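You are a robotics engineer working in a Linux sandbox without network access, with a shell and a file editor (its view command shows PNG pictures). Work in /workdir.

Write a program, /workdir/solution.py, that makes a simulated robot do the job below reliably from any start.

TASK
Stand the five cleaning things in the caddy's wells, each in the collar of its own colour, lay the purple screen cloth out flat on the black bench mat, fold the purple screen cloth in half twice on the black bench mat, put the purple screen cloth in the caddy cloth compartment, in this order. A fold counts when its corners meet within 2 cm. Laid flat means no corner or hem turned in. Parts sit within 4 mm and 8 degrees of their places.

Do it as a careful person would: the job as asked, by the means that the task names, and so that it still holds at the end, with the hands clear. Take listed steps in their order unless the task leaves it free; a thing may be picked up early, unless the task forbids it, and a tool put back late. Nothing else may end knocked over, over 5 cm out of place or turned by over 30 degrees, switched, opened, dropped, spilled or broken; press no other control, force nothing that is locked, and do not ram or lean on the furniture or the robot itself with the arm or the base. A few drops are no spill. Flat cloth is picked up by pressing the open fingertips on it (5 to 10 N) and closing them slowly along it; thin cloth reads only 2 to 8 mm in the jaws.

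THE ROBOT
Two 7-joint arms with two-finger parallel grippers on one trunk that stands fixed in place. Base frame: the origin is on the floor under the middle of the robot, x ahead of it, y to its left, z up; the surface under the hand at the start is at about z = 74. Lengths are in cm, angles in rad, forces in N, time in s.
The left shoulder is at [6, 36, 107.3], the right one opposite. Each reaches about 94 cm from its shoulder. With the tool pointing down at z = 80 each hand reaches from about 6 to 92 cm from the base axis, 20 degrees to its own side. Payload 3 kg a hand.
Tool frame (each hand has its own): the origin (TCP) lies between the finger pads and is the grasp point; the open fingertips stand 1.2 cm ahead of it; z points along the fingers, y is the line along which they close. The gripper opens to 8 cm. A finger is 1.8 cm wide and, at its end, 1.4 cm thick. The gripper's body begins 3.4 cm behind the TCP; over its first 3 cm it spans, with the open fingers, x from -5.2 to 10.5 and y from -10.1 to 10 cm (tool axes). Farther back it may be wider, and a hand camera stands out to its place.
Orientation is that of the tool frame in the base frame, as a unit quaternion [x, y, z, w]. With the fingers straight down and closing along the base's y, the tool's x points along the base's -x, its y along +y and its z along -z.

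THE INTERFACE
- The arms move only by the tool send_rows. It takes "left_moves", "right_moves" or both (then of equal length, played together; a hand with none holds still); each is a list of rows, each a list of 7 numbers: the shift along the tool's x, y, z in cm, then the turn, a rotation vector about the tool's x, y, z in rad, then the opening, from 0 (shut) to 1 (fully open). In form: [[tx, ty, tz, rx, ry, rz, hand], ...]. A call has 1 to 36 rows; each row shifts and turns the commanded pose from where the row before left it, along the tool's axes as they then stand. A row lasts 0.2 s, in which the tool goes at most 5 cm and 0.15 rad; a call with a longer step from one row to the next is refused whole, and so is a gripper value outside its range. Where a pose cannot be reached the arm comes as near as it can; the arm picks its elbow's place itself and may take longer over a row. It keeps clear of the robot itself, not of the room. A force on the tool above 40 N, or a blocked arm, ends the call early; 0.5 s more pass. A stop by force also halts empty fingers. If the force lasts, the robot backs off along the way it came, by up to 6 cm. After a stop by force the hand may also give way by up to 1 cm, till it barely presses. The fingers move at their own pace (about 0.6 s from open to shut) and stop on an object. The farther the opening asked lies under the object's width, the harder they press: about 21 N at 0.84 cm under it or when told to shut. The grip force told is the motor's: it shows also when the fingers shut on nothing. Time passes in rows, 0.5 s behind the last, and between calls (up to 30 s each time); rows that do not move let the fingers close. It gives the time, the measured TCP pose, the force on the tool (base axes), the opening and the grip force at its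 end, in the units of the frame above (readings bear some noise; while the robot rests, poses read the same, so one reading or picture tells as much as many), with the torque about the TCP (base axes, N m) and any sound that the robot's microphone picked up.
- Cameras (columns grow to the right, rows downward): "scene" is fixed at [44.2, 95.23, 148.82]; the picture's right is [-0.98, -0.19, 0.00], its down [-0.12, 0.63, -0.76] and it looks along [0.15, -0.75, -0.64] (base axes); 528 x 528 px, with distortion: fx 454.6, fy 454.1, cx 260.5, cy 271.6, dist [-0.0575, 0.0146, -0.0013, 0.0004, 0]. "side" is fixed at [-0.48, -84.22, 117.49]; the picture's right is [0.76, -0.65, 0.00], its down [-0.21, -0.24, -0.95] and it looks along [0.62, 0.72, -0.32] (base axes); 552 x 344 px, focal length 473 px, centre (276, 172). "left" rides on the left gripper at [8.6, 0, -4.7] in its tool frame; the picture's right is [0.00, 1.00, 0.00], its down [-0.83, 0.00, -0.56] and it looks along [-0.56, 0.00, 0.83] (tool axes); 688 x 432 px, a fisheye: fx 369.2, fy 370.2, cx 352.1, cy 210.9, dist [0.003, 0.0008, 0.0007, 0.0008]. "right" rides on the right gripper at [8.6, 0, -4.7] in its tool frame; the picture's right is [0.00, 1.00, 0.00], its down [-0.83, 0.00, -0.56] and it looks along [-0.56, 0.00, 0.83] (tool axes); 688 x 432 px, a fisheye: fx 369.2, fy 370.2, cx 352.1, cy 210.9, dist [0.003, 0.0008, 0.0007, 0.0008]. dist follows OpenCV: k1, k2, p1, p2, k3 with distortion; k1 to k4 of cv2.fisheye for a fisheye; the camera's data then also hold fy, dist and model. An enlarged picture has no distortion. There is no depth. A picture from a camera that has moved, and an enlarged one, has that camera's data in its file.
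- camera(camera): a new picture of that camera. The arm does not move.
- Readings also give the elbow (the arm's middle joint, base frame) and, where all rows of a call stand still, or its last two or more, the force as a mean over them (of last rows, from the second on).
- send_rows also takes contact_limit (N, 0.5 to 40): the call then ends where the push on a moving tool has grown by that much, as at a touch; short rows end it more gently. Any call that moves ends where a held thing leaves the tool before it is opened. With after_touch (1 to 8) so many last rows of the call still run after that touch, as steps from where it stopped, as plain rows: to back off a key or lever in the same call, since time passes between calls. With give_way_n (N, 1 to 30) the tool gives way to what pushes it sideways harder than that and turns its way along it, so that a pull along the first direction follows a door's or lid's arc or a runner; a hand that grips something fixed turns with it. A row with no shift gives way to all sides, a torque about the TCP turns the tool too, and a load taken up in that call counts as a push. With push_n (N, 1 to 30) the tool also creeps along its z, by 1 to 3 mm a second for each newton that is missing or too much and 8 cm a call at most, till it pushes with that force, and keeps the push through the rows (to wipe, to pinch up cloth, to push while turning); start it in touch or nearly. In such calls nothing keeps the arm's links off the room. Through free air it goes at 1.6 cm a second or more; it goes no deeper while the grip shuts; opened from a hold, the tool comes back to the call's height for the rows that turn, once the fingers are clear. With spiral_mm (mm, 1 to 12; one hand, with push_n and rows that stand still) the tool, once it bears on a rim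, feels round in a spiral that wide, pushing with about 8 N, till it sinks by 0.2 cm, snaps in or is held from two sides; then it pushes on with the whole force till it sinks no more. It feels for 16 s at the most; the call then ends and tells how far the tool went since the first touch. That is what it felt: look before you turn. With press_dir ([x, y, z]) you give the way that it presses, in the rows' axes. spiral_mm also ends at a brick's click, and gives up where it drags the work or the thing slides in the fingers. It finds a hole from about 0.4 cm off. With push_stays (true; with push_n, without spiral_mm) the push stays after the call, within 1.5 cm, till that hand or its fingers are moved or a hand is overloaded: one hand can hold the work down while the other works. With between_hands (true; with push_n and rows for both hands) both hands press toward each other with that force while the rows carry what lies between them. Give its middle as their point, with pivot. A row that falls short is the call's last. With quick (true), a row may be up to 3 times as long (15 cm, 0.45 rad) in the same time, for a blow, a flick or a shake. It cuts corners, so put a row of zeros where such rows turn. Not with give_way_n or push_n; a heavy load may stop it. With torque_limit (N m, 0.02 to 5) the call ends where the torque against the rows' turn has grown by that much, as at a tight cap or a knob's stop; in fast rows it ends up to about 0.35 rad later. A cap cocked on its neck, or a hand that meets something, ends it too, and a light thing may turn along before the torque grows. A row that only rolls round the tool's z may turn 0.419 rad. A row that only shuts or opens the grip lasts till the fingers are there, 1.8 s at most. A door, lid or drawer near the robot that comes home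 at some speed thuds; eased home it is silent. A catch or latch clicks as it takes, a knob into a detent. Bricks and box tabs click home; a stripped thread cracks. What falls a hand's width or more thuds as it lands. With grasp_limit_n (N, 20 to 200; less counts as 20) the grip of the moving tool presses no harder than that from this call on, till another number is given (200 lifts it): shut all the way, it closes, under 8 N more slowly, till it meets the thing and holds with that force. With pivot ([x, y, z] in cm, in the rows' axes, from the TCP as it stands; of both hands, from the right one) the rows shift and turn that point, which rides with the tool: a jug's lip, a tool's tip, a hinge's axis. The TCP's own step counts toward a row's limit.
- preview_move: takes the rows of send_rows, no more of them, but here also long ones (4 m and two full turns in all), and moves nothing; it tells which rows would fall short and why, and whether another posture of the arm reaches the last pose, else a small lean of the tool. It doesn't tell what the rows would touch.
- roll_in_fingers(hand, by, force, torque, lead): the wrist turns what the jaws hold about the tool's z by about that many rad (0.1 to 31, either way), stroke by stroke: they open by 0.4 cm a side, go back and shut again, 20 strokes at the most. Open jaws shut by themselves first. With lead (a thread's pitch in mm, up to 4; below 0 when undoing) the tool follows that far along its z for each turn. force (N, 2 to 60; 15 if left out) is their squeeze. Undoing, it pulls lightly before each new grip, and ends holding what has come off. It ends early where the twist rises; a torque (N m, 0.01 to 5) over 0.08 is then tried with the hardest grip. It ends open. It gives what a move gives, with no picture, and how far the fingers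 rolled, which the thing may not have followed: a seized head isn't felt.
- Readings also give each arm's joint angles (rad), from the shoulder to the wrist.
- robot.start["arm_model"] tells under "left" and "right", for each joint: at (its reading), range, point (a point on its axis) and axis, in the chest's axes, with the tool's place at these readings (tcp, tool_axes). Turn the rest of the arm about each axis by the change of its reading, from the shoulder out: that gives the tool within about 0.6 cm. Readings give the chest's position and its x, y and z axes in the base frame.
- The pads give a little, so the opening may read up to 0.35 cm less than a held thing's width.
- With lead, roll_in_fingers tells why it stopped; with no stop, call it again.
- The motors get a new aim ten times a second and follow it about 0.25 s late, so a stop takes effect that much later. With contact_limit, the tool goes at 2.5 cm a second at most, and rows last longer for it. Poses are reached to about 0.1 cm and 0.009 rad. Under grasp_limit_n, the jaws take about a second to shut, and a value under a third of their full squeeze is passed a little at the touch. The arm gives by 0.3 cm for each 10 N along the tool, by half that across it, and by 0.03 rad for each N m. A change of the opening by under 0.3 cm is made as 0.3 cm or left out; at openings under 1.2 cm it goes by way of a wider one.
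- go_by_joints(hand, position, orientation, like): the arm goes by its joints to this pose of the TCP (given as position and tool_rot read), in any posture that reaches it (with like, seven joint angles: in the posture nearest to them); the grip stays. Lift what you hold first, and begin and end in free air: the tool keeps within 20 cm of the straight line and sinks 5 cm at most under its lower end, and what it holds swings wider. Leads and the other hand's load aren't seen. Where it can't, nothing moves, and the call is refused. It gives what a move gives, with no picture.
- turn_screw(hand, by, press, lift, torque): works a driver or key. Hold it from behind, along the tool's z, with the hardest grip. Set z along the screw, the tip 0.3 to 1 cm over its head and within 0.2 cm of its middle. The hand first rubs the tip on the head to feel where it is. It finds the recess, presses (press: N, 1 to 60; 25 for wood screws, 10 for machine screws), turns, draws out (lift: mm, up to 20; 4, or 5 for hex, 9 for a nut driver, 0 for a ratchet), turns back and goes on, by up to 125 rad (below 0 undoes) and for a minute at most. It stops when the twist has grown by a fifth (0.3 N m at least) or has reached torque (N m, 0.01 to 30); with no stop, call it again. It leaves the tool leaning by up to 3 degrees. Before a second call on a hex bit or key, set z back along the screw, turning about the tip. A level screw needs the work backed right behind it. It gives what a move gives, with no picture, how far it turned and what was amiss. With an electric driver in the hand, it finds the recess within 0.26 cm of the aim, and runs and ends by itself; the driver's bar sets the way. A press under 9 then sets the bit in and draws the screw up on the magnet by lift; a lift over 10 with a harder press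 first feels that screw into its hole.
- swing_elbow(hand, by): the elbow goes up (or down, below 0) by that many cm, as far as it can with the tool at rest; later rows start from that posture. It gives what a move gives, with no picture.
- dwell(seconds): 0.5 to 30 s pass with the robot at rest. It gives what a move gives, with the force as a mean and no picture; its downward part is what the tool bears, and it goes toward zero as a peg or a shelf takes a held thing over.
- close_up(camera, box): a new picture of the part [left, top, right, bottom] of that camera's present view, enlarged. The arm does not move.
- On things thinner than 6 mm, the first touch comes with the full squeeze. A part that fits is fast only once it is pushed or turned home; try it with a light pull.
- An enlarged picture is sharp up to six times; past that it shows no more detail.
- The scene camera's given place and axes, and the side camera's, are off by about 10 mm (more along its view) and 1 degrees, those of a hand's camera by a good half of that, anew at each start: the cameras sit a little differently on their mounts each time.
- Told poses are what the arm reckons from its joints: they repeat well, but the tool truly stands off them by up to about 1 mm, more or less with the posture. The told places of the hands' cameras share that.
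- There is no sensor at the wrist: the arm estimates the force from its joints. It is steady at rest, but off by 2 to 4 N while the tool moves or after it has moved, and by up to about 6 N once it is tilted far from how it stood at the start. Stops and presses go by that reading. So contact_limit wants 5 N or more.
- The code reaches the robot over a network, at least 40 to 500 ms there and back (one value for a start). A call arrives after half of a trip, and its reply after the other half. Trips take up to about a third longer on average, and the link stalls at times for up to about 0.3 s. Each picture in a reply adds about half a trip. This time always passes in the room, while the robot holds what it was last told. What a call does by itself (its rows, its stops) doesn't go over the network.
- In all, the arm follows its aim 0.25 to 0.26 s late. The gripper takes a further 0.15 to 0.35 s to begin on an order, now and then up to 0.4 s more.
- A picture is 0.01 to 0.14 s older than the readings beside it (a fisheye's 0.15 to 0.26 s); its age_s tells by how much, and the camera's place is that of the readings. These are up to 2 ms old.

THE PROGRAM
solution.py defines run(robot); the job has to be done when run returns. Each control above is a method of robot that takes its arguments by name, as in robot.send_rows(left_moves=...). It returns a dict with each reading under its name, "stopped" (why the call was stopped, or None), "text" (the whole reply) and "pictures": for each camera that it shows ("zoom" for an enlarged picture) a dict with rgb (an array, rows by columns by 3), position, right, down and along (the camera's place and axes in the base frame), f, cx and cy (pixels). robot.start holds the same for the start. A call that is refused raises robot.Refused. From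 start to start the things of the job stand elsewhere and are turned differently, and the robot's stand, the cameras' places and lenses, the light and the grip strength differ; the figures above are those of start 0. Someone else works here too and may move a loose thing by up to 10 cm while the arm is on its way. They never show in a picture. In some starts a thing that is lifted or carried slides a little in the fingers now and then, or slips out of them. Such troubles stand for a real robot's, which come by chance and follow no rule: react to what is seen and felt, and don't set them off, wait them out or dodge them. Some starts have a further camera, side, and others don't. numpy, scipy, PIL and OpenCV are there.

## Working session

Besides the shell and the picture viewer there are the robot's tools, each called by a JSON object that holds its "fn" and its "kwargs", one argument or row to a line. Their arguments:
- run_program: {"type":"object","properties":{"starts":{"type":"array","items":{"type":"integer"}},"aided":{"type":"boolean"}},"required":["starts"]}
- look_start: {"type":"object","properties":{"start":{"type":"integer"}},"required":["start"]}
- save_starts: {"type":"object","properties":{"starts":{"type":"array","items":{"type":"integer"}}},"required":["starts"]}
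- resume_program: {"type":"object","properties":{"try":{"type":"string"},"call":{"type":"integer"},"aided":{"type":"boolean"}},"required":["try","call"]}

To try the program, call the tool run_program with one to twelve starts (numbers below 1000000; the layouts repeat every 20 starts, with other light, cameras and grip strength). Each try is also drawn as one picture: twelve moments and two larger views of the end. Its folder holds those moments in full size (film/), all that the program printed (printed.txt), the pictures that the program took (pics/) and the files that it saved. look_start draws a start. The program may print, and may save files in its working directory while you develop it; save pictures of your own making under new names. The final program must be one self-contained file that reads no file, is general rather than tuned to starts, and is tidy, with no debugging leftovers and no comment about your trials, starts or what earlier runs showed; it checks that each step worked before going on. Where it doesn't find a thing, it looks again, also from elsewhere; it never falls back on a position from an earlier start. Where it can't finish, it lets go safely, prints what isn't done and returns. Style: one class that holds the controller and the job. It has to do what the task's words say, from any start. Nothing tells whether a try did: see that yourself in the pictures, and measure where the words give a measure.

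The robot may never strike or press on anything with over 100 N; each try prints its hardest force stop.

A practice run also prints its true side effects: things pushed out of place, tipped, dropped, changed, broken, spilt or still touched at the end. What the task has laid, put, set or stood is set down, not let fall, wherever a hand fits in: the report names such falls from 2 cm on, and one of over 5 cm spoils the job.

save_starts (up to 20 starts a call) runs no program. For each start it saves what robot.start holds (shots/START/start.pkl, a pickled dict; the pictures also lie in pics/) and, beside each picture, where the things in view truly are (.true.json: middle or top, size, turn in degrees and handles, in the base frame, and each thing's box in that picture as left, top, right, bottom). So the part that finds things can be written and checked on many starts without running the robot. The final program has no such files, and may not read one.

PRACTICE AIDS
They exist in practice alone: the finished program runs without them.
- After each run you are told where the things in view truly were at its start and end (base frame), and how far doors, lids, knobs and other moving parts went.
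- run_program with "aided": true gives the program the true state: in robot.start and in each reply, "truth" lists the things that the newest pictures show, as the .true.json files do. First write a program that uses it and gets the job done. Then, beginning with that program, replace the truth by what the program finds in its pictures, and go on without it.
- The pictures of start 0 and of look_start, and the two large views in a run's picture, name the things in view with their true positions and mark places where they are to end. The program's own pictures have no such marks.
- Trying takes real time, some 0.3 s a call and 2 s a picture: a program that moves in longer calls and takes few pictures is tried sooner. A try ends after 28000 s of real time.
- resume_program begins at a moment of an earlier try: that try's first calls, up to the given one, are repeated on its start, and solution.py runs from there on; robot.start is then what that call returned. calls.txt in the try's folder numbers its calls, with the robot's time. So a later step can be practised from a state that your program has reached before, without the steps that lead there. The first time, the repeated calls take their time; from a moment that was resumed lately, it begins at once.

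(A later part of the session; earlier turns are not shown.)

View /workdir/v/a.png

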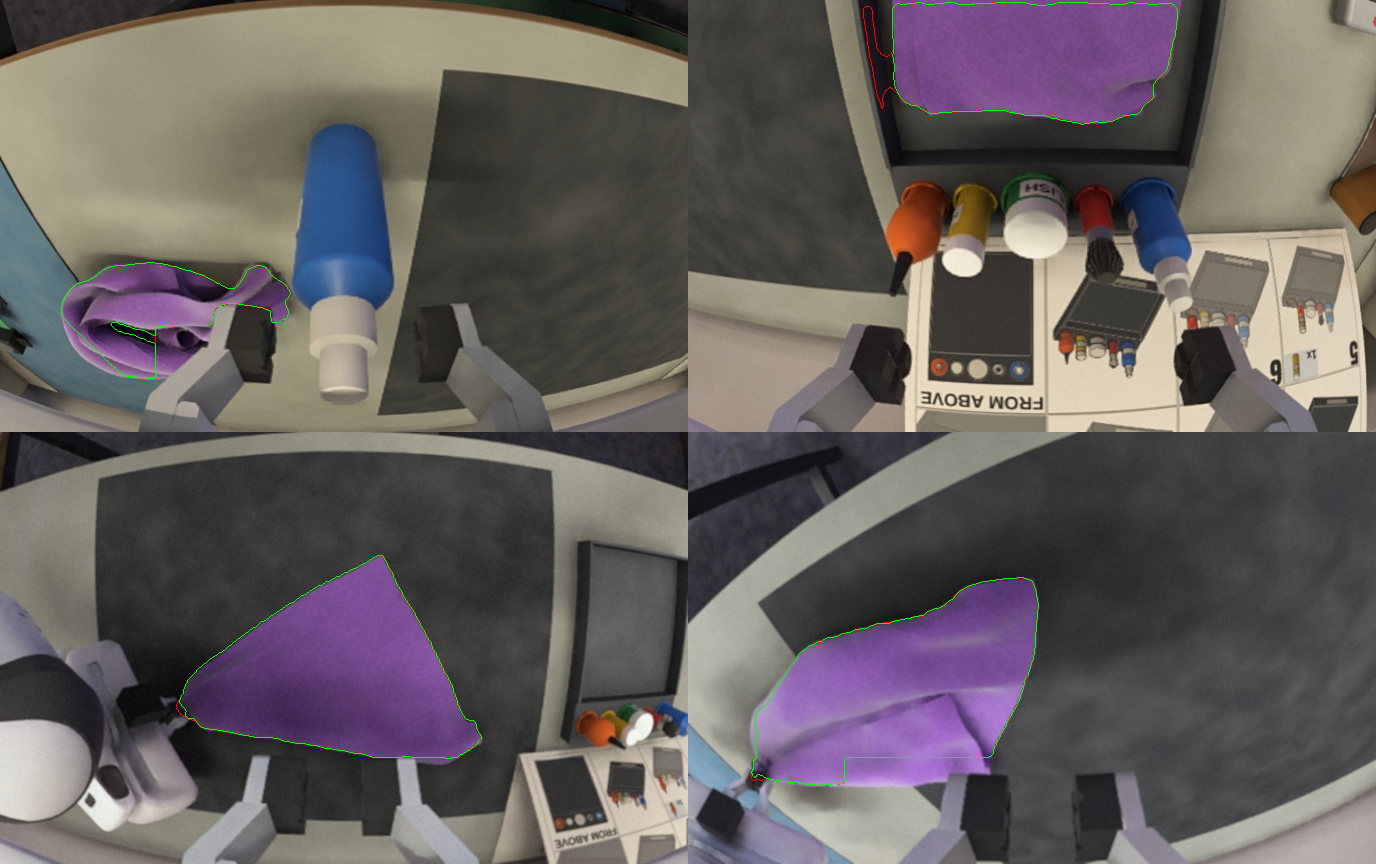

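{"fn": "run_program", "kwargs": {
  "starts": [420,421,422,423,424,425,427,429,430,432,434,439],
  "aided": true
}}

```text
start 420: the program ran to its end; ended at 491 s after 188 calls; force stops 0; side effects: none; picture: runs/069_start420/film.png
truly, at the start (base frame, cm): blue screen spray middle [46.2, -47.1, 79.5], turned -112.0 degrees; red screen brush middle [45.6, 38.8, 78.5], turned -114.0 degrees; green polish jar middle [47.3, 32.2, 76.9], turned 23.0 degrees; yellow swab tube middle [47.9, -37.4, 78.0], turned 66.0 degrees; orange dust blower middle [80.0, -42.7, 79.2], turned -68.0 degrees; purple screen cloth middle [64.8, -40.8, 76.1], its own corners [[56.8, -34.7, 76.5], [64.1, -39.6, 74.1], [70.8, -41.8, 74.1], [63.9, -32.5, 74.1]], 19% lying open; black bench mat top [66.5, -4.0, 74.0], turned -90.0 degrees; caddy cloth compartment top [62.6, 38.5, 74.5], turned 90.0 degrees; screen care caddy middle [65.2, 38.5, 75.5], turned -90.0 degrees; green signal board middle [58.2, -79.0, 76.3], turned 0.0 degrees; caddy leaflet middle [89.5, 47.3, 87.3], turned -91.0 degrees
truly, at the end (base frame, cm): blue screen spray middle [46.2, -47.1, 79.5], turned -112.0 degrees; red screen brush middle [45.6, 38.8, 78.5], turned -114.0 degrees; green polish jar middle [47.3, 32.2, 76.9], turned 23.0 degrees; yellow swab tube middle [47.9, -37.4, 78.0], turned 66.0 degrees; orange dust blower middle [80.0, -42.7, 79.2], turned -68.0 degrees; purple screen cloth middle [63.1, 38.6, 74.8], its own corners [[70.3, 31.6, 74.8], [69.0, 31.6, 74.6], [69.7, 31.2, 74.7], [70.3, 31.4, 74.7]], 27% lying open; black bench mat top [66.5, -4.0, 74.0], turned -90.0 degrees; caddy cloth compartment top [62.6, 38.5, 74.5], turned 90.0 degrees; grey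 replacement remote middle [53.7, 60.5, 74.9], turned 2.0 degrees; screen care caddy middle [65.2, 38.5, 75.5], turned -90.0 degrees; red tape gun middle [61.0, 71.1, 76.9], turned 0.0 degrees; caddy leaflet middle [89.5, 47.3, 87.3], turned -91.0 degrees
truly, parts that move: brown carton right bottom flap turns from 90 (shut) to 0 (open) degrees: -0 at the start, -0 to -0 on the way, -0 at the end; brown carton right wall turns from 90 (shut) to 0 (open) degrees: 2 at the start, 2 to 2 on the way, 2 at the end; brown carton right top flap turns from 90 (shut) to 0 (open) degrees: -0 at the start, -0 to -0 on the way, -0 at the end; brown carton back bottom flap turns from 90 (shut) to 0 (open) degrees: 0 at the start, 0 to 0 on the way, 0 at the end; brown carton back wall turns from 90 (shut) to 0 (open) degrees: 178 at the start, 178 to 178 on the way, 178 at the end

start 421: the program ran to its end; ended at 425 s after 186 calls; force stops 0; side effects: none; picture: runs/069_start421/film.png
truly, at the start (base frame, cm): blue screen spray middle [52.9, -37.1, 79.5], turned 47.0 degrees; red screen brush middle [52.3, 38.3, 78.5], turned -95.0 degrees; green polish jar middle [55.0, 53.0, 76.9], turned -134.0 degrees; yellow swab tube middle [50.2, -42.6, 78.0], turned 51.0 degrees; orange dust blower middle [78.0, -53.0, 79.2], turned 18.0 degrees; purple screen cloth middle [65.9, -50.5, 76.0], its own corners [[61.2, -40.1, 76.0], [65.8, -48.4, 74.1], [73.6, -52.0, 74.1], [67.4, -43.1, 74.5]], 21% lying open; black bench mat top [71.4, -4.0, 74.0], turned -90.0 degrees; caddy cloth compartment top [67.6, 38.5, 74.5], turned 90.0 degrees
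truly, at the end (base frame, cm): blue screen spray middle [52.9, -37.1, 79.5], turned 47.0 degrees; red screen brush middle [52.3, 38.3, 78.5], turned -95.0 degrees; green polish jar middle [55.0, 53.0, 76.9], turned -134.0 degrees; yellow swab tube middle [50.2, -42.6, 78.0], turned 51.0 degrees; orange dust blower middle [78.0, -53.0, 79.2], turned 18.0 degrees; purple screen cloth middle [67.6, 38.8, 74.9], its own corners [[75.4, 31.4, 74.9], [74.1, 31.4, 74.6], [74.7, 31.1, 74.6], [75.0, 31.1, 74.7]], 25% lying open; black bench mat top [71.4, -4.0, 74.0], turned -90.0 degrees; caddy cloth compartment top [67.6, 38.5, 74.5], turned 90.0 degrees; grey replacement remote middle [58.7, 60.5, 74.9], turned 2.0 degrees; screen care caddy middle [70.2, 38.5, 75.5], turned -90.0 degrees; red tape gun middle [66.1, 71.0, 76.9], turned 0.0 degrees; caddy leaflet middle [95.0, 49.1, 87.3], turned -89.0 degrees; brown carton back bottom flap middle [56.3, 91.5, 75.1], turned to 0.0 degrees (shut 90.0, open 0.0)
truly, parts that move: brown carton right bottom flap turns from 90 (shut) to 0 (open) degrees: -0 at the start, -0 to -0 on the way, -0 at the end; brown carton right wall turns from 90 (shut) to 0 (open) degrees: 2 at the start, 2 to 2 on the way, 2 at the end; brown carton right top flap turns from 90 (shut) to 0 (open) degrees: -0 at the start, -0 to -0 on the way, -0 at the end; brown carton back bottom flap turns from 90 (shut) to 0 (open) degrees: 0 at the start, 0 to 0 on the way, 0 at the end; brown carton back wall turns from 90 (shut) to 0 (open) degrees: 178 at the start, 178 to 178 on the way, 178 at the end

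start 422: the program ran to its end; ended at 407 s after 154 calls; force stops 0; side effects: none; picture: runs/069_start422/film.png
truly, at the start (base frame, cm): blue screen spray middle [50.7, -37.6, 79.5], turned -101.0 degrees; red screen brush middle [47.1, 37.7, 78.5], turned -71.0 degrees; green polish jar middle [51.1, 57.5, 76.9], turned -166.0 degrees; yellow swab tube middle [52.6, -44.4, 78.0], turned 46.0 degrees; orange dust blower middle [86.7, -31.6, 79.2], turned -87.0 degrees; purple screen cloth middle [60.8, -35.6, 76.1], its own corners [[55.7, -24.7, 75.7], [60.4, -33.3, 74.1], [66.3, -41.8, 74.1], [66.5, -28.1, 74.2]], 23% lying open; black bench mat top [66.4, 1.0, 74.0], turned -90.0 degrees; caddy cloth compartment top [62.6, 43.5, 74.5], turned 90.0 degrees
truly, at the end (base frame, cm): blue screen spray middle [50.7, -37.6, 79.5], turned -101.0 degrees; red screen brush middle [47.1, 37.7, 78.5], turned -71.0 degrees; green polish jar middle [51.1, 57.5, 76.9], turned -166.0 degrees; yellow swab tube middle [52.6, -44.4, 78.0], turned 46.0 degrees; orange dust blower middle [86.7, -31.6, 79.2], turned -87.0 degrees; purple screen cloth middle [60.6, -7.6, 74.8], its own corners [[62.6, -23.5, 74.3], [46.1, -9.2, 74.5], [57.3, -7.3, 74.3], [64.1, -16.0, 74.7]], 37% lying open; black bench mat top [66.4, 1.0, 74.0], turned -90.0 degrees; caddy cloth compartment top [62.6, 43.5, 74.5], turned 90.0 degrees; screen care caddy middle [65.2, 43.5, 75.5], turned -90.0 degrees; grey replacement remote middle [53.7, 65.5, 74.9], turned 2.0 degrees

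start 423: the program ran to its end; ended at 766 s after 302 calls; force stops 0; side effects: sc cloth is still touched; picture: runs/069_start423/film.png
truly, at the start (base frame, cm): blue screen spray middle [52.3, -22.4, 79.5], turned 48.0 degrees; red screen brush middle [54.4, 55.9, 78.5], turned -82.0 degrees; green polish jar middle [53.1, 45.2, 76.9], turned -123.0 degrees; yellow swab tube middle [55.7, -29.7, 78.0], turned 136.0 degrees; orange dust blower middle [80.6, -28.7, 79.2], turned 29.0 degrees; purple screen cloth middle [70.9, -33.6, 75.9], its own corners [[67.1, -23.6, 76.6], [70.9, -31.4, 74.1], [77.2, -35.2, 74.1], [69.5, -25.8, 77.5]], 21% lying open; black bench mat top [71.4, 11.0, 74.0], turned -90.0 degrees; caddy cloth compartment top [67.6, 53.5, 74.5], turned 90.0 degrees; screen care caddy middle [70.2, 53.5, 75.5], turned -90.0 degrees
truly, at the end (base frame, cm): blue screen spray middle [52.4, -22.1, 79.5], turned 48.0 degrees; red screen brush middle [54.4, 55.9, 78.5], turned -82.0 degrees; green polish jar middle [53.1, 45.2, 76.9], turned -123.0 degrees; yellow swab tube middle [55.7, -29.7, 78.0], turned 136.0 degrees; orange dust blower middle [80.6, -28.7, 79.2], turned 29.0 degrees; purple screen cloth middle [65.1, 5.6, 74.3], its own corners [[86.2, 13.9, 74.1], [67.2, -9.7, 74.7], [45.4, -3.7, 73.8], [55.6, 21.5, 74.0]], 82% lying open; black bench mat top [71.4, 11.0, 74.0], turned -90.0 degrees; caddy cloth compartment top [67.6, 53.5, 74.5], turned 90.0 degrees; green feed bar middle [51.9, 24.0, 45.7], turned 0.0 degrees; screen care caddy middle [70.2, 53.5, 75.5], turned -90.0 degrees; green job board middle [75.7, 11.0, 44.0], turned -90.0 degrees; white support pin middle [51.9, -10.9, 45.4],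 turned 90.0 degrees

start 424: the program ran to its end; ended at 518 s after 228 calls; force stops 0; side effects: none; picture: runs/069_start424/film.png
truly, at the start (base frame, cm): blue screen spray middle [47.2, -37.8, 79.5], turned 33.0 degrees; red screen brush middle [49.3, 45.6, 78.5], turned -85.0 degrees; green polish jar middle [47.4, 37.2, 76.9], turned -100.0 degrees; yellow swab tube middle [44.9, -48.3, 78.0], turned 116.0 degrees; orange dust blower middle [91.5, -34.7, 79.2], turned 56.0 degrees; purple screen cloth middle [66.6, -43.5, 76.2], its own corners [[62.6, -32.7, 76.5], [68.1, -41.2, 74.1], [72.1, -45.5, 74.2], [63.6, -36.0, 78.2]], 18% lying open; black bench mat top [66.4, 1.0, 74.0], turned -90.0 degrees; caddy cloth compartment top [62.6, 43.5, 74.5], turned 90.0 degrees; screen care caddy middle [65.2, 43.5, 75.5], turned -90.0 degrees
truly, at the end (base frame, cm): blue screen spray middle [47.2, -37.8, 79.5], turned 33.0 degrees; red screen brush middle [49.3, 45.6, 78.5], turned -85.0 degrees; green polish jar middle [47.4, 37.2, 76.9], turned -100.0 degrees; yellow swab tube middle [44.9, -48.3, 78.0], turned 116.0 degrees; orange dust blower middle [91.5, -34.7, 79.2], turned 56.0 degrees; purple screen cloth middle [62.8, 43.5, 74.8], its own corners [[69.5, 35.8, 74.6], [69.1, 35.8, 74.6], [69.3, 36.9, 74.9], [70.1, 35.8, 74.7]], 26% lying open; black bench mat top [66.4, 1.0, 74.0], turned -90.0 degrees; caddy cloth compartment top [62.6, 43.5, 74.5], turned 90.0 degrees; grey replacement remote middle [53.7, 65.5, 74.9], turned 2.0 degrees; screen care caddy middle [65.2, 43.5, 75.5], turned -90.0 degrees; red tape gun middle [61.1, 76.0, 76.9], turned 0.0 degrees; caddy leaflet middle [89.6, 53.2, 87.3], turned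 -90.0 degrees
truly, parts that move: brown carton right bottom flap turns from 90 (shut) to 0 (open) degrees: -0 at the start, -0 to -0 on the way, -0 at the end; brown carton right wall turns from 90 (shut) to 0 (open) degrees: 2 at the start, 2 to 2 on the way, 2 at the end; brown carton right top flap turns from 90 (shut) to 0 (open) degrees: -0 at the start, -0 to -0 on the way, -0 at the end; brown carton back bottom flap turns from 90 (shut) to 0 (open) degrees: 0 at the start, 0 to 0 on the way, 0 at the end

start 425: the program ran to its end; ended at 760 s after 326 calls; force stops 2, the hardest at 40 N; side effects: sc cloth is still touched; picture: runs/069_start425/film.png
truly, at the start (base frame, cm): blue screen spray middle [42.6, -49.8, 79.5], turned 140.0 degrees; red screen brush middle [40.3, 33.4, 78.5], turned -108.0 degrees; green polish jar middle [41.0, 24.0, 76.9], turned 14.0 degrees; yellow swab tube middle [48.1, -45.1, 78.0], turned -30.0 degrees; orange dust blower middle [79.8, -52.2, 79.2], turned -153.0 degrees; purple screen cloth middle [58.5, -49.2, 75.9], its own corners [[55.4, -37.4, 77.5], [58.3, -46.9, 74.1], [64.1, -52.7, 74.2], [60.7, -40.8, 75.2]], 23% lying open; black bench mat top [61.5, -9.0, 74.0], turned -90.0 degrees; caddy cloth compartment top [57.6, 33.5, 74.5], turned 90.0 degrees; screen care caddy middle [60.2, 33.5, 75.5], turned -90.0 degrees
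truly, at the end (base frame, cm): blue screen spray middle [42.6, -49.8, 79.5], turned 140.0 degrees; red screen brush middle [40.3, 33.4, 78.5], turned -108.0 degrees; green polish jar middle [41.0, 24.0, 76.9], turned 14.0 degrees; yellow swab tube middle [48.1, -45.1, 78.0], turned -29.0 degrees; orange dust blower middle [79.8, -52.2, 79.2], turned -153.0 degrees; purple screen cloth middle [43.5, -5.6, 74.4], its own corners [[36.0, -12.8, 74.6], [36.1, -13.3, 74.2], [36.2, -12.9, 74.1], [36.6, -12.4, 74.1]], 24% lying open; black bench mat top [61.5, -9.0, 74.0], turned -90.0 degrees; caddy cloth compartment top [57.6, 33.5, 74.5], turned 90.0 degrees; white support pin middle [41.9, -12.5, 45.4], turned 90.0 degrees; green feed bar middle [41.9, 4.0, 45.7], turned 0.0 degrees; white support pin middle [41.9, -21.7, 45.4], turned 90.0 degrees; screen care caddy middle [60.2, 33.5, 75.5], turned -90.0 degrees; green job board middle [65.7, -9.0, 44.0], turned -90.0 degrees

start 427: the program ran to its end; ended at 494 s after 190 calls; force stops 0; side effects: none; picture: runs/069_start427/film.png
truly, at the start (base frame, cm): blue screen spray middle [49.1, -35.5, 79.5], turned 11.0 degrees; red screen brush middle [47.2, 45.0, 78.5], turned -73.0 degrees; green polish jar middle [45.9, 50.3, 76.9], turned 178.0 degrees; yellow swab tube middle [73.3, -47.1, 78.0], turned -119.0 degrees; orange dust blower middle [85.0, -34.5, 79.2], turned -141.0 degrees; purple screen cloth middle [60.2, -44.7, 76.0], its own corners [[55.2, -34.9, 76.9], [61.2, -42.7, 74.1], [67.1, -46.8, 74.1], [60.3, -38.4, 76.3]], 19% lying open; black bench mat top [66.4, 1.0, 74.0], turned -90.0 degrees; caddy cloth compartment top [62.6, 43.5, 74.5], turned 90.0 degrees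; screen care caddy middle [65.2, 43.5, 75.5], turned -90.0 degrees
truly, at the end (base frame, cm): blue screen spray middle [49.1, -35.5, 79.5], turned 11.0 degrees; red screen brush middle [47.2, 45.0, 78.5], turned -73.0 degrees; green polish jar middle [45.9, 50.3, 76.9], turned 178.0 degrees; yellow swab tube middle [73.3, -47.1, 78.0], turned -119.0 degrees; orange dust blower middle [85.0, -34.5, 79.2], turned -141.0 degrees; purple screen cloth middle [62.9, 43.2, 74.9], its own corners [[70.9, 36.5, 76.0], [69.2, 35.9, 74.6], [70.2, 35.6, 74.7], [70.3, 35.5, 74.8]], 26% lying open; black bench mat top [66.4, 1.0, 74.0], turned -90.0 degrees; caddy cloth compartment top [62.6, 43.5, 74.5], turned 90.0 degrees; grey replacement remote middle [53.7, 65.5, 74.9], turned 2.0 degrees; screen care caddy middle [65.2, 43.5, 75.5], turned -90.0 degrees; red tape gun middle [61.0, 76.1, 76.9], turned 0.0 degrees; caddy leaflet middle [90.0, 56.2, 87.3], turned -90.0 degrees; brown carton right bottom flap middle [51.7, 93.0, 74.4], turned to -0.0 degrees (shut 90.0, open 0.0)
truly, parts that move: brown carton right bottom flap turns from 90 (shut) to 0 (open) degrees: -0 at the start, -0 to -0 on the way, -0 at the end; brown carton right wall turns from 90 (shut) to 0 (open) degrees: 2 at the start, 2 to 2 on the way, 2 at the end; brown carton right top flap turns from 90 (shut) to 0 (open) degrees: -0 at the start, -0 to -0 on the way, -0 at the end; brown carton back bottom flap turns from 90 (shut) to 0 (open) degrees: 0 at the start, 0 to 0 on the way, 0 at the end

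start 429: the program ran to its end; ended at 459 s after 209 calls; force stops 0; side effects: none; picture: runs/069_start429/film.png
truly, at the start (base frame, cm): blue screen spray middle [36.8, -44.6, 79.5], turned 125.0 degrees; red screen brush middle [36.2, 27.3, 78.5], turned -118.0 degrees; green polish jar middle [36.4, 42.0, 76.9], turned 132.0 degrees; yellow swab tube middle [37.6, -54.9, 78.0], turned 137.0 degrees; orange dust blower middle [70.1, -44.0, 79.2], turned 25.0 degrees; purple screen cloth middle [54.7, -46.3, 76.6], its own corners [[47.7, -37.8, 75.5], [53.1, -46.2, 74.1], [62.5, -48.8, 74.2], [48.9, -40.1, 77.5]], 16% lying open; black bench mat top [56.5, -9.0, 74.0], turned -90.0 degrees; caddy cloth compartment top [52.6, 33.5, 74.5], turned 90.0 degrees; caddy leaflet middle [79.7, 38.1, 87.3], turned -91.0 degrees; screen care caddy middle [55.2, 33.5, 75.5], turned -90.0 degrees
truly, at the end (base frame, cm): blue screen spray middle [36.8, -44.6, 79.5], turned 125.0 degrees; red screen brush middle [36.2, 27.3, 78.5], turned -118.0 degrees; green polish jar middle [36.4, 42.0, 76.9], turned 132.0 degrees; yellow swab tube middle [37.6, -54.9, 78.0], turned 137.0 degrees; orange dust blower middle [70.1, -44.0, 79.2], turned 25.0 degrees; purple screen cloth middle [52.6, 34.1, 74.8], its own corners [[60.1, 27.3, 75.1], [59.4, 26.7, 74.6], [60.3, 27.1, 74.8], [59.7, 26.4, 75.3]], 27% lying open; black bench mat top [56.5, -9.0, 74.0], turned -90.0 degrees; caddy cloth compartment top [52.6, 33.5, 74.5], turned 90.0 degrees; grey replacement remote middle [43.7, 55.5, 74.9], turned 2.0 degrees; screen care caddy middle [55.2, 33.5, 75.5], turned -90.0 degrees; red tape gun middle [51.0, 66.1, 76.9], turned 0.0 degrees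; caddy leaflet middle [79.7, 38.1, 87.3], turned -91.0 degrees; brown carton back wall middle [50.2, 86.5, 75.1], turned to 178.0 degrees (shut 90.0, open 0.0)
truly, parts that move: brown carton right bottom flap turns from 90 (shut) to 0 (open) degrees: -0 at the start, -0 to -0 on the way, -0 at the end; brown carton right wall turns from 90 (shut) to 0 (open) degrees: 2 at the start, 2 to 2 on the way, 2 at the end; brown carton right top flap turns from 90 (shut) to 0 (open) degrees: -0 at the start, -0 to -0 on the way, -0 at the end; brown carton back bottom flap turns from 90 (shut) to 0 (open) degrees: 0 at the start, 0 to 0 on the way, 0 at the end; brown carton back wall turns from 90 (shut) to 0 (open) degrees: 178 at the start, 178 to 178 on the way, 178 at the end

start 430: the program ran to its end; ended at 433 s after 182 calls; force stops 0; side effects: none; picture: runs/069_start430/film.png
truly, at the start (base frame, cm): blue screen spray middle [56.6, -24.3, 79.5], turned -117.0 degrees; red screen brush middle [52.1, 57.4, 78.5], turned -97.0 degrees; green polish jar middle [49.5, 46.8, 76.9], turned 10.0 degrees; yellow swab tube middle [58.4, -37.7, 78.0], turned 145.0 degrees; orange dust blower middle [80.7, -26.3, 79.2], turned -57.0 degrees; purple screen cloth middle [68.5, -34.3, 75.7], its own corners [[63.3, -23.7, 75.9], [67.3, -31.1, 74.1], [77.1, -40.3, 74.1], [71.5, -26.5, 74.2]], 25% lying open; black bench mat top [71.4, 11.0, 74.0], turned -90.0 degrees; caddy cloth compartment top [67.6, 53.5, 74.5], turned 90.0 degrees; screen care caddy middle [70.2, 53.5, 75.5], turned -90.0 degrees
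truly, at the end (base frame, cm): blue screen spray middle [56.6, -24.3, 79.5], turned -117.0 degrees; red screen brush middle [52.1, 57.4, 78.5], turned -97.0 degrees; green polish jar middle [49.5, 46.8, 76.9], turned 10.0 degrees; yellow swab tube middle [58.4, -37.7, 78.0], turned 145.0 degrees; orange dust blower middle [80.2, -26.6, 79.2], turned -58.0 degrees; purple screen cloth middle [67.9, 53.8, 74.8], its own corners [[75.0, 47.1, 74.9], [74.2, 46.6, 74.6], [74.9, 46.4, 74.7], [75.1, 46.5, 74.8]], 26% lying open; black bench mat top [71.4, 11.0, 74.0], turned -90.0 degrees; caddy cloth compartment top [67.6, 53.5, 74.5], turned 90.0 degrees; grey replacement remote middle [58.7, 75.5, 74.9], turned 2.0 degrees; screen care caddy middle [70.2, 53.5, 75.5], turned -90.0 degrees; red tape gun middle [66.1, 86.0, 76.9], turned 0.0 degrees; caddy leaflet middle [94.7, 64.0, 87.3], turned -90.0 degrees; green signal board middle [63.2, -64.0, 76.3], turned 0.0 degrees; brown carton back bottom flap middle [56.3, 106.5, 75.1], turned to 0.0 degrees (shut 90.0, open 0.0)
truly, parts that move: brown carton right bottom flap turns from 90 (shut) to 0 (open) degrees: -0 at the start, -0 to -0 on the way, -0 at the end; brown carton right wall turns from 90 (shut) to 0 (open) degrees: 2 at the start, 2 to 2 on the way, 2 at the end; brown carton back bottom flap turns from 90 (shut) to 0 (open) degrees: 0 at the start, 0 to 0 on the way, 0 at the end; brown carton back wall turns from 90 (shut) to 0 (open) degrees: 178 at the start, 178 to 178 on the way, 178 at the end

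start 432: the program ran to its end; ended at 761 s after 303 calls; force stops 0; side effects: none; picture: runs/069_start432/film.png
truly, at the start (base frame, cm): blue screen spray middle [50.5, -32.2, 79.5], turned -37.0 degrees; red screen brush middle [52.2, 50.2, 78.5], turned -118.0 degrees; green polish jar middle [52.7, 41.5, 76.9], turned -129.0 degrees; yellow swab tube middle [53.7, -40.4, 78.0], turned -47.0 degrees; orange dust blower middle [83.8, -28.1, 79.2], turned -92.0 degrees; purple screen cloth middle [65.6, -31.4, 76.0], its own corners [[56.4, -25.0, 76.9], [63.9, -29.8, 74.1], [72.9, -32.9, 74.9], [62.2, -26.1, 76.9]], 24% lying open; black bench mat top [71.4, 6.0, 74.0], turned -90.0 degrees; caddy cloth compartment top [67.6, 48.5, 74.5], turned 90.0 degrees; screen care caddy middle [70.2, 48.5, 75.5], turned -90.0 degrees
truly, at the end (base frame, cm): blue screen spray middle [50.5, -32.2, 79.5], turned -37.0 degrees; red screen brush middle [52.2, 50.2, 78.5], turned -118.0 degrees; green polish jar middle [52.7, 41.5, 76.9], turned -129.0 degrees; yellow swab tube middle [53.7, -40.4, 78.0], turned -47.0 degrees; orange dust blower middle [87.3, -31.9, 75.7], turned -132.0 degrees; purple screen cloth middle [55.1, -1.7, 73.0], its own corners [[46.2, 13.0, 66.7], [47.0, -17.0, 66.4], [69.1, -16.4, 75.4], [69.8, 14.3, 74.1]], 76% lying open; black bench mat top [71.4, 6.0, 74.0], turned -90.0 degrees; caddy cloth compartment top [67.6, 48.5, 74.5], turned 90.0 degrees; short light strip middle [68.9, -13.4, 45.6], turned -180.0 degrees; black end rail middle [68.7, -18.2, 44.6], turned -90.0 degrees; backlight pan middle [68.5, 6.0, 45.3], turned -90.0 degrees; black end rail middle [68.7, -22.8, 44.6], turned -90.0 degrees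; short light strip middle [68.9, 25.4, 45.6], turned 0.0 degrees; green job board middle [75.7, 6.0, 44.0], turned -90.0 degrees; green feed bar middle [51.9, 19.0, 45.7], turned 0.0 degrees; short light strip middle [68.9, 30.0, 45.6], turned -180.0 degrees

start 434: the program ran to its end; ended at 448 s after 193 calls; force stops 0; side effects: none; picture: runs/069_start434/film.png
truly, at the start (base frame, cm): blue screen spray middle [44.0, -36.5, 79.5], turned 14.0 degrees; red screen brush middle [44.8, 45.5, 78.5], turned -96.0 degrees; green polish jar middle [47.3, 34.6, 76.9], turned 151.0 degrees; yellow swab tube middle [51.1, -47.0, 78.0], turned -176.0 degrees; orange dust blower middle [93.2, -43.1, 79.2], turned 143.0 degrees; purple screen cloth middle [63.8, -41.0, 76.2], its own corners [[57.4, -31.9, 76.2], [63.8, -38.8, 74.1], [71.1, -40.7, 74.2], [61.8, -36.6, 76.4]], 18% lying open; black bench mat top [66.4, 1.0, 74.0], turned -90.0 degrees; caddy cloth compartment top [62.6, 43.5, 74.5], turned 90.0 degrees; screen care caddy middle [65.2, 43.5, 75.5], turned -90.0 degrees
truly, at the end (base frame, cm): blue screen spray middle [44.0, -36.5, 79.5], turned 14.0 degrees; red screen brush middle [44.8, 45.5, 78.5], turned -96.0 degrees; green polish jar middle [47.3, 34.6, 76.9], turned 151.0 degrees; yellow swab tube middle [50.0, -46.7, 78.0], turned 177.0 degrees; orange dust blower middle [93.2, -43.1, 79.2], turned 143.0 degrees; purple screen cloth middle [63.2, 43.2, 74.9], its own corners [[70.2, 36.0, 74.6], [69.9, 35.9, 74.6], [70.1, 35.8, 74.7], [69.8, 36.5, 74.9]], 25% lying open; black bench mat top [66.4, 1.0, 74.0], turned -90.0 degrees; caddy cloth compartment top [62.6, 43.5, 74.5], turned 90.0 degrees;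 grey replacement remote middle [53.7, 65.5, 74.9], turned 2.0 degrees; screen care caddy middle [65.2, 43.5, 75.5], turned -90.0 degrees; red tape gun middle [61.1, 76.0, 76.9], turned 0.0 degrees; caddy leaflet middle [89.7, 54.0, 87.3], turned -90.0 degrees
truly, parts that move: brown carton right bottom flap turns from 90 (shut) to 0 (open) degrees: -0 at the start, -0 to -0 on the way, -0 at the end; brown carton right wall turns from 90 (shut) to 0 (open) degrees: 2 at the start, 2 to 2 on the way, 2 at the end; brown carton right top flap turns from 90 (shut) to 0 (open) degrees: -0 at the start, -0 to -0 on the way, -0 at the end; brown carton back bottom flap turns from 90 (shut) to 0 (open) degrees: 0 at the start, 0 to 0 on the way, 0 at the end

start 439: the program ran to its end; ended at 509 s after 222 calls; force stops 0; side effects: none; picture: runs/069_start439/film.png
truly, at the start (base frame, cm): blue screen spray middle [50.8, -35.7, 79.5], turned 96.0 degrees; red screen brush middle [52.4, 51.0, 78.5], turned -96.0 degrees; green polish jar middle [52.4, 39.7, 76.9], turned 94.0 degrees; yellow swab tube middle [55.8, -31.6, 78.0], turned -172.0 degrees; orange dust blower middle [79.1, -29.4, 79.2], turned 10.0 degrees; purple screen cloth middle [70.5, -37.7, 75.8], its own corners [[68.2, -26.2, 77.4], [70.5, -35.1, 74.1], [76.0, -45.3, 74.1], [75.6, -30.0, 74.5]], 24% lying open; black bench mat top [71.4, 6.0, 74.0], turned -90.0 degrees; caddy cloth compartment top [67.6, 48.5, 74.5], turned 90.0 degrees; screen care caddy middle [70.2, 48.5, 75.5], turned -90.0 degrees
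truly, at the end (base frame, cm): blue screen spray middle [50.8, -35.7, 79.5], turned 96.0 degrees; red screen brush middle [52.4, 51.0, 78.5], turned -96.0 degrees; green polish jar middle [52.4, 39.7, 76.9], turned 94.0 degrees; yellow swab tube middle [54.8, -34.0, 78.0], turned 159.0 degrees; orange dust blower middle [79.1, -29.4, 79.2], turned 10.0 degrees; purple screen cloth middle [67.8, 48.8, 74.8], its own corners [[75.8, 41.7, 75.1], [74.2, 41.5, 74.6], [74.8, 41.2, 74.8], [75.4, 41.4, 75.1]], 26% lying open; black bench mat top [71.4, 6.0, 74.0], turned -90.0 degrees; caddy cloth compartment top [67.6, 48.5, 74.5], turned 90.0 degrees; grey replacement remote middle [58.7, 70.5, 74.9], turned 2.0 degrees; screen care caddy middle [70.2, 48.5, 75.5], turned -90.0 degrees; red tape gun middle [66.0, 81.1, 76.9], turned 0.0 degrees; caddy leaflet middle [94.9, 57.1, 87.3], turned -90.0 degrees; green signal board middle [63.2, -69.0, 76.3], turned 0.0 degrees; brown carton back bottom flap middle [56.3, 101.5, 75.1], turned to 0.0 degrees (shut 90.0, open 0.0)
truly, parts that move: brown carton right bottom flap turns from 90 (shut) to 0 (open) degrees: -0 at the start, -0 to -0 on the way, -0 at the end; brown carton right wall turns from 90 (shut) to 0 (open) degrees: 2 at the start, 2 to 2 on the way, 2 at the end; brown carton back bottom flap turns from 90 (shut) to 0 (open) degrees: 0 at the start, 0 to 0 on the way, 0 at the end
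```

```bash
cd /workdir && python3 seq.py 69 | cut -c1-900; for d in runs/069_*; do echo $d; grep -h "CURL\|TIDY" $d/log.txt | cut -c1-110; done; tail -3 runs/069_start422/log.txt
```

```text
start420 | 21:B0(0.19) 4/0.2 toss 39/0.4 hold_across s38.8 29/0.4 hold_along s28.5 | 82:B0(0.76) draw_back lay | 93:B1(0.98) fold_once | 109:B2(0.51)d0.5 fold_again | 138:B3(0.27)d1.6 | 146:B3(0.27)d1.6 stow | 158:B3(0.27)d1.3 DONE420 | 162:B3(0.27)d1.3 | 172:B0(0.27) | 176:B0(0.27) | 186:B0(0.27) END490
start421 | 21:B0(0.21) 4/0.4 toss 39/0.8 hold_across s38.3 29/0.1 hold_along s28.4 | 82:B0(0.76) draw_back lay | 93:B1(0.99) fold_once | 109:B2(0.51)d0.5 fold_again | 136:B3(0.25)d1.5 | 144:B3(0.25)d1.5 stow | 156:B3(0.25)d0.9 DONE363 | 160:B3(0.25)d0.9 | 170:B3(0.25)d1.1 | 174:B3(0.25)d1.1 | 184:B3(0.25)d1.3 END424
start422 | 21:B0(0.23) 8/1.9 toss !had_been_seen | 36:B0(0.35) !had_been_seen | 42:B0(0.35) !had_been_seen | 47:B0(0.35) !had_been_seen | 52:B0(0.35) pf !be_taken_up | 65:B0(0.35) !had_been_seen | 70:B0(0.35) !had_been_seen | 75:B0(0.35) !had_been_seen | 80:B0(0.35) pf !be_taken_up | 93:B0(0.36) !had_been_seen | 98:B0(0.36) !had_been_seen | 103:B0(0.36) !had_been_seen | 108:B0(0.36) pf !be_taken_up | 121:B0(0.36) !had_been_seen | 126:B0(0.36) !had_been_seen | 131:B0(0.36) !had_been_seen | 136:B0(0.36) pf !be_taken_up | 149:B0(0.37) !had_been_seen | 154:B0(0.37) !as_it_should END406
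start423 | 21:B0(0.21) 7/0.2 toss 37/1.0 hold_across s37.6 29/0.2 hold_along s28.4 | 81:B0(0.76) draw_back lay | 92:B1(1.0) fold_once | 108:B2(0.52)d0.5 fold_again | 135:B3(0.27)d1.1 | 143:B3(0.27)d1.1 stow | 155:B0(0.27) 3/0.3 toss 28/7.7 !not_lie_free | 189:B0(0.3) 11/0.2 toss 37/0.3 hold_across s34.6 27/0.1 hold_along s28.3 | 255:B0(0.6) draw_back lay | 270:B0(0.82) !reach_the_cloth | 296:B0(0.83) END766
start424 | 21:B0(0.18) 4/0.1 toss 35/0.3 hold_across s36.2 25/0.2 hold_along s25.6 | 82:B0(0.64) draw_back lay | 95:B0(0.89) take_hem s28.5 | 123:B0(0.79) draw_back lay | 135:B1(1.0) fold_once | 151:B2(0.5)d0.2 fold_again | 178:B3(0.26)d1.1 | 186:B3(0.26)d1.1 stow | 198:B3(0.26)d0.9 DONE463 | 202:B3(0.26)d0.9 | 212:B3(0.26)d1.0 | 216:B3(0.26)d1.0 | 226:B3(0.26)d1.4 END518
start425 | 21:B0(0.23) 11/0.6 toss 38/0.3 hold_across s38.9 29/0.3 hold_along s28.5 | 80:B0(0.77) draw_back lay | 91:B1(1.0) fold_once | 108:B2(0.51)d0.8 fold_again | 148:B3(0.27)d0.8 STOP40 !on_the_way | 164:B0(0.28) 28/11.2 !not_lie_free | 184:B0(0.27) !on_the_way | 195:B0(0.2) 19/0.1 toss STOP40 !on_the_way | 220:B0(0.36) 38/0.4 hold_across s38.8 27/0.6 hold_along s27.6 | 269:B0(0.77) draw_back lay | 281:B1(0.99) fold_once | 297:B2(0.51)d0.5 END760
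start427 | 21:B0(0.19) 7/0.1 toss 39/0.2 hold_across s39.3 29/0.2 hold_along s28.3 | 81:B0(0.76) draw_back lay | 93:B1(0.99) fold_once | 109:B2(0.5)d0.4 fold_again | 139:B3(0.27)d1.4 | 148:B3(0.27)d1.4 stow | 160:B3(0.26)d1.2 DONE417 | 164:B3(0.26)d1.2 | 174:B3(0.26)d1.6 | 178:B3(0.26)d1.6 | 188:B3(0.26)d2.3 END493
start429 | 21:B0(0.16) 1/0.2 toss 36/0.3 hold_across s37.6 30/0.3 hold_along s28.5 | 81:B0(0.74) draw_back lay | 93:B1(0.98) smooth | 101:B1(0.99) fold_once | 118:B2(0.5)d0.4 fold_again | 159:B3(0.26)d2.2 | 166:B3(0.26)d2.2 stow | 179:B3(0.26)d2.1 DONE403 | 183:B3(0.26)d2.1 | 193:B3(0.27)d1.6 | 197:B3(0.27)d1.6 | 207:B3(0.27)d1.0 END459
start430 | 21:B0(0.25) 7/0.3 toss 38/0.2 hold_across s38.9 29/0.2 hold_along s28.4 | 79:B0(0.76) draw_back lay | 90:B1(1.0) fold_once | 107:B2(0.51)d0.5 fold_again | 132:B3(0.27)d1.0 | 140:B3(0.27)d1.0 stow | 152:B3(0.26)d0.9 DONE378 | 156:B3(0.26)d0.9 | 166:B3(0.27)d0.9 | 170:B3(0.27)d0.9 | 180:B3(0.26)d1.0 END433
start432 | 24:B0(0.24) 5/0.2 toss 39/0.4 hold_across s39.3 29/0.2 hold_along s28.4 | 85:B0(0.76) draw_back lay | 96:B1(1.0) fold_once | 112:B2(0.52)d0.3 pf !not_be_pinched | 146:B0(0.44) 26/0.5 !not_lie_free | 165:B0(0.33) !had_been_seen | 170:B0(0.33) !had_been_seen | 175:B0(0.33) 35/14.2 toss !had_been_seen | 191:B0(0.34) !had_been_seen | 197:B0(0.34) !had_been_seen | 202:B0(0.34) !had_been_seen | 207:B0(0.34) 8/12.2 toss 26/3.2 !not_lie_free | 240:B0(0.33) 15/0.2 toss 38/1.8 hold_across s38.2 29/0.5 hold_along s28.5 | 299:B0(0.76) END761
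start434 | 21:B0(0.18) 12/3.3 toss 36/0.2 hold_across s36.0 30/0.3 hold_along s28.3 | 80:B0(0.69) draw_back lay | 92:B0(0.98) smooth | 97:B1(0.98) fold_once | 113:B2(0.51)d1.0 fold_again | 142:B3(0.26)d1.2 | 151:B3(0.26)d1.2 stow | 163:B3(0.25)d0.5 DONE386 | 167:B3(0.25)d0.5 | 177:B3(0.25)d0.4 | 181:B3(0.25)d0.4 | 191:B3(0.25)d0.8 END448
start439 | 21:B0(0.24) 11/0.3 toss 31/8.5 !not_lie_free | 49:B0(0.33) 31/0.3 !not_lie_free | 68:B0(0.44) 39/0.5 hold_across s39.0 29/0.2 hold_along s28.4 | 118:B0(0.76) draw_back lay | 129:B1(1.0) fold_once | 145:B2(0.52)d0.7 fold_again | 172:B3(0.26)d1.6 | 180:B3(0.26)d1.6 stow | 192:B3(0.27)d1.5 DONE456 | 196:B3(0.27)d1.5 | 206:B3(0.26)d1.6 | 210:B3(0.26)d1.6 | 220:B3(0.26)d1.7 END509
runs/069_start420
[142 t374] CURL 0.52 z [74.1, 74.2, 74.2, 74.3] dz 0.2 spread 1.62 [47.29, 7.73, 89.09] [-65.0, 20.0, -0.0]
[160 t420] CURL 0.4 z [74.6, 74.7, 74.7, 74.8] dz 0.2 spread 1.32 [53.68, 49.36, 88.97] [-65.0, 20.0, -0.0]
[172 t449] TIDY 4
[174 t454] CURL 1.26 z [74.6, 74.7, 74.8, 74.9] dz 0.3 spread 1.23 [53.91, 49.1, 89.0] [-65.0, 20.0, -0.0]
[186 t486] TIDY 0
[188 t490] CURL 1.82 z [74.6, 74.7, 74.7, 74.8] dz 0.2 spread 1.32 [54.07, 48.36, 89.05] [-65.0, 20.0, -0.0]
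runs/069_start421
[140 t323] CURL 0.48 z [74.1, 74.1, 74.2, 74.3] dz 0.2 spread 1.49 [52.77, 8.27, 89.08] [-65.0, 20.0, -1.0]
[158 t363] CURL 0.27 z [74.6, 74.6, 74.7, 74.8] dz 0.2 spread 0.86 [58.46, 49.38, 89.09] [-65.0, 20.0, 0.0]
[170 t390] TIDY 4
[172 t394] CURL 0.91 z [74.6, 74.7, 74.7, 75.2] dz 0.6 spread 1.12 [58.55, 49.29, 89.0] [-65.0, 20.0, 0.0]
[184 t421] TIDY 4
[186 t424] CURL 1.71 z [74.6, 74.6, 74.7, 74.9] dz 0.3 spread 1.33 [58.63, 49.06, 88.96] [-65.0, 20.0, 0.0]
runs/069_start422
runs/069_start423
[139 t340] CURL 0.21 z [74.1, 74.1, 74.2, 74.5] dz 0.4 spread 1.14 [52.53, 12.87, 89.0] [-65.0, 20.0, -0.0]
runs/069_start424
[182 t421] CURL 0.58 z [74.1, 74.1, 74.2, 74.3] dz 0.2 spread 1.07 [47.73, 8.26, 88.99] [-65.0, 20.0, -0.0]
[200 t463] CURL 0.53 z [74.6, 74.6, 74.7, 74.8] dz 0.2 spread 0.91 [53.49, 53.96, 88.96] [-65.0, 20.0, 0.0]
[212 t487] TIDY 4
[214 t490] CURL 0.58 z [74.6, 74.7, 74.7, 74.9] dz 0.3 spread 1.0 [53.63, 53.96, 88.98] [-65.0, 20.0, 0.0]
[226 t514] TIDY 4
[228 t518] CURL 0.61 z [74.6, 74.6, 74.7, 74.9] dz 0.3 spread 1.37 [53.69, 53.72, 88.92] [-65.0, 20.0, -0.0]
runs/069_start425
runs/069_start427
[144 t370] CURL 0.26 z [74.1, 74.2, 74.3, 74.4] dz 0.3 spread 1.4 [47.42, 8.44, 89.04] [-65.0, 20.0, 0.0]
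[162 t417] CURL 0.24 z [74.6, 74.7, 74.8, 74.9] dz 0.3 spread 1.24 [53.81, 53.75, 88.9] [-65.0, 20.0, -0.0]
[174 t448] TIDY 4
[176 t452] CURL 1.67 z [74.6, 74.7, 74.8, 75.4] dz 0.8 spread 1.64 [53.99, 53.6, 89.02] [-65.0, 20.0, 0.0]
[188 t488] TIDY 4
[190 t493] CURL 1.93 z [74.6, 74.7, 74.8, 76.0] dz 1.4 spread 2.28 [54.41, 53.61, 88.95] [-65.0, 20.0, -0.0]
runs/069_start429
[162 t363] CURL 1.57 z [74.1, 74.4, 74.4, 74.4] dz 0.3 spread 2.19 [37.4, 4.21, 89.12] [-65.0, 20.0, -0.0]
[181 t403] CURL 1.31 z [74.6, 74.8, 74.9, 75.3] dz 0.7 spread 2.09 [43.91, 44.37, 88.96] [-65.0, 20.0, 0.0]
[193 t426] TIDY 4
[195 t429] CURL 1.65 z [74.6, 74.9, 75.1, 75.3] dz 0.7 spread 1.64 [43.88, 44.5, 89.01] [-65.0, 20.0, -0.0]
[207 t455] TIDY 4
[209 t459] CURL 1.7 z [74.6, 74.8, 75.1, 75.3] dz 0.7 spread 1.05 [44.12, 44.35, 88.97] [-65.0, 20.0, -0.0]
runs/069_start430
[136 t335] CURL 0.41 z [74.1, 74.2, 74.3, 74.4] dz 0.3 spread 1.05 [52.48, 13.34, 88.98] [-65.0, 20.0, 0.0]
[154 t378] CURL 0.53 z [74.6, 74.7, 74.8, 74.9] dz 0.3 spread 0.9 [58.93, 64.35, 89.0] [-65.0, 20.0, 0.0]
[166 t402] TIDY 4
[168 t405] CURL 0.64 z [74.6, 74.7, 74.8, 74.9] dz 0.3 spread 0.86 [59.17, 64.19, 88.95] [-65.0, 20.0, -0.0]
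[180 t430] TIDY 4
[182 t433] CURL 0.52 z [74.6, 74.7, 74.8, 74.9] dz 0.3 spread 0.99 [59.43, 64.01, 88.93] [-65.0, 20.0, -0.0]
runs/069_start432
runs/069_start434
[147 t345] CURL 0.81 z [74.1, 74.2, 74.3, 74.4] dz 0.3 spread 1.16 [47.22, 8.62, 88.92] [-65.0, 20.0, -0.0]
[165 t386] CURL 0.53 z [74.6, 74.6, 74.7, 74.9] dz 0.3 spread 0.46 [53.69, 53.77, 88.93] [-65.0, 20.0, 0.0]
[177 t409] TIDY 4
[179 t413] CURL 1.25 z [74.6, 74.7, 74.9, 74.9] dz 0.3 spread 0.44 [54.33, 53.56, 89.01] [-65.0, 20.0, 0.0]
[191 t444] TIDY 4
[193 t448] CURL 1.35 z [74.6, 74.6, 74.7, 74.9] dz 0.3 spread 0.79 [54.66, 53.03, 88.88] [-65.0, 20.0, -0.0]
runs/069_start439
[176 t414] CURL 0.35 z [74.1, 74.3, 74.4, 74.5] dz 0.4 spread 1.57 [52.59, 7.67, 88.97] [-65.0, 20.0, 0.0]
[194 t456] CURL 0.46 z [74.6, 74.9, 75.0, 75.1] dz 0.5 spread 1.49 [59.18, 59.25, 88.93] [-65.0, 20.0, -0.0]
[206 t479] TIDY 4
[208 t482] CURL 0.65 z [74.6, 74.9, 75.0, 75.0] dz 0.4 spread 1.56 [59.24, 59.1, 89.03] [-65.0, 20.0, 0.0]
[220 t505] TIDY 4
[222 t509] CURL 1.14 z [74.6, 74.8, 75.1, 75.1] dz 0.5 spread 1.69 [59.28, 59.19, 89.01] [-65.0, 20.0, -0.0]
[154 t406] TROUBLE the cloth did not come to lie as it should
[154 t406] File "solution.py", line 1784, in _check | Job.check(condition, trouble) | File "solution.py", line 95, in check | raise Unfinished(trouble) | RuntimeError: the cloth did not come to lie as it should | 
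[154 t406] END
```

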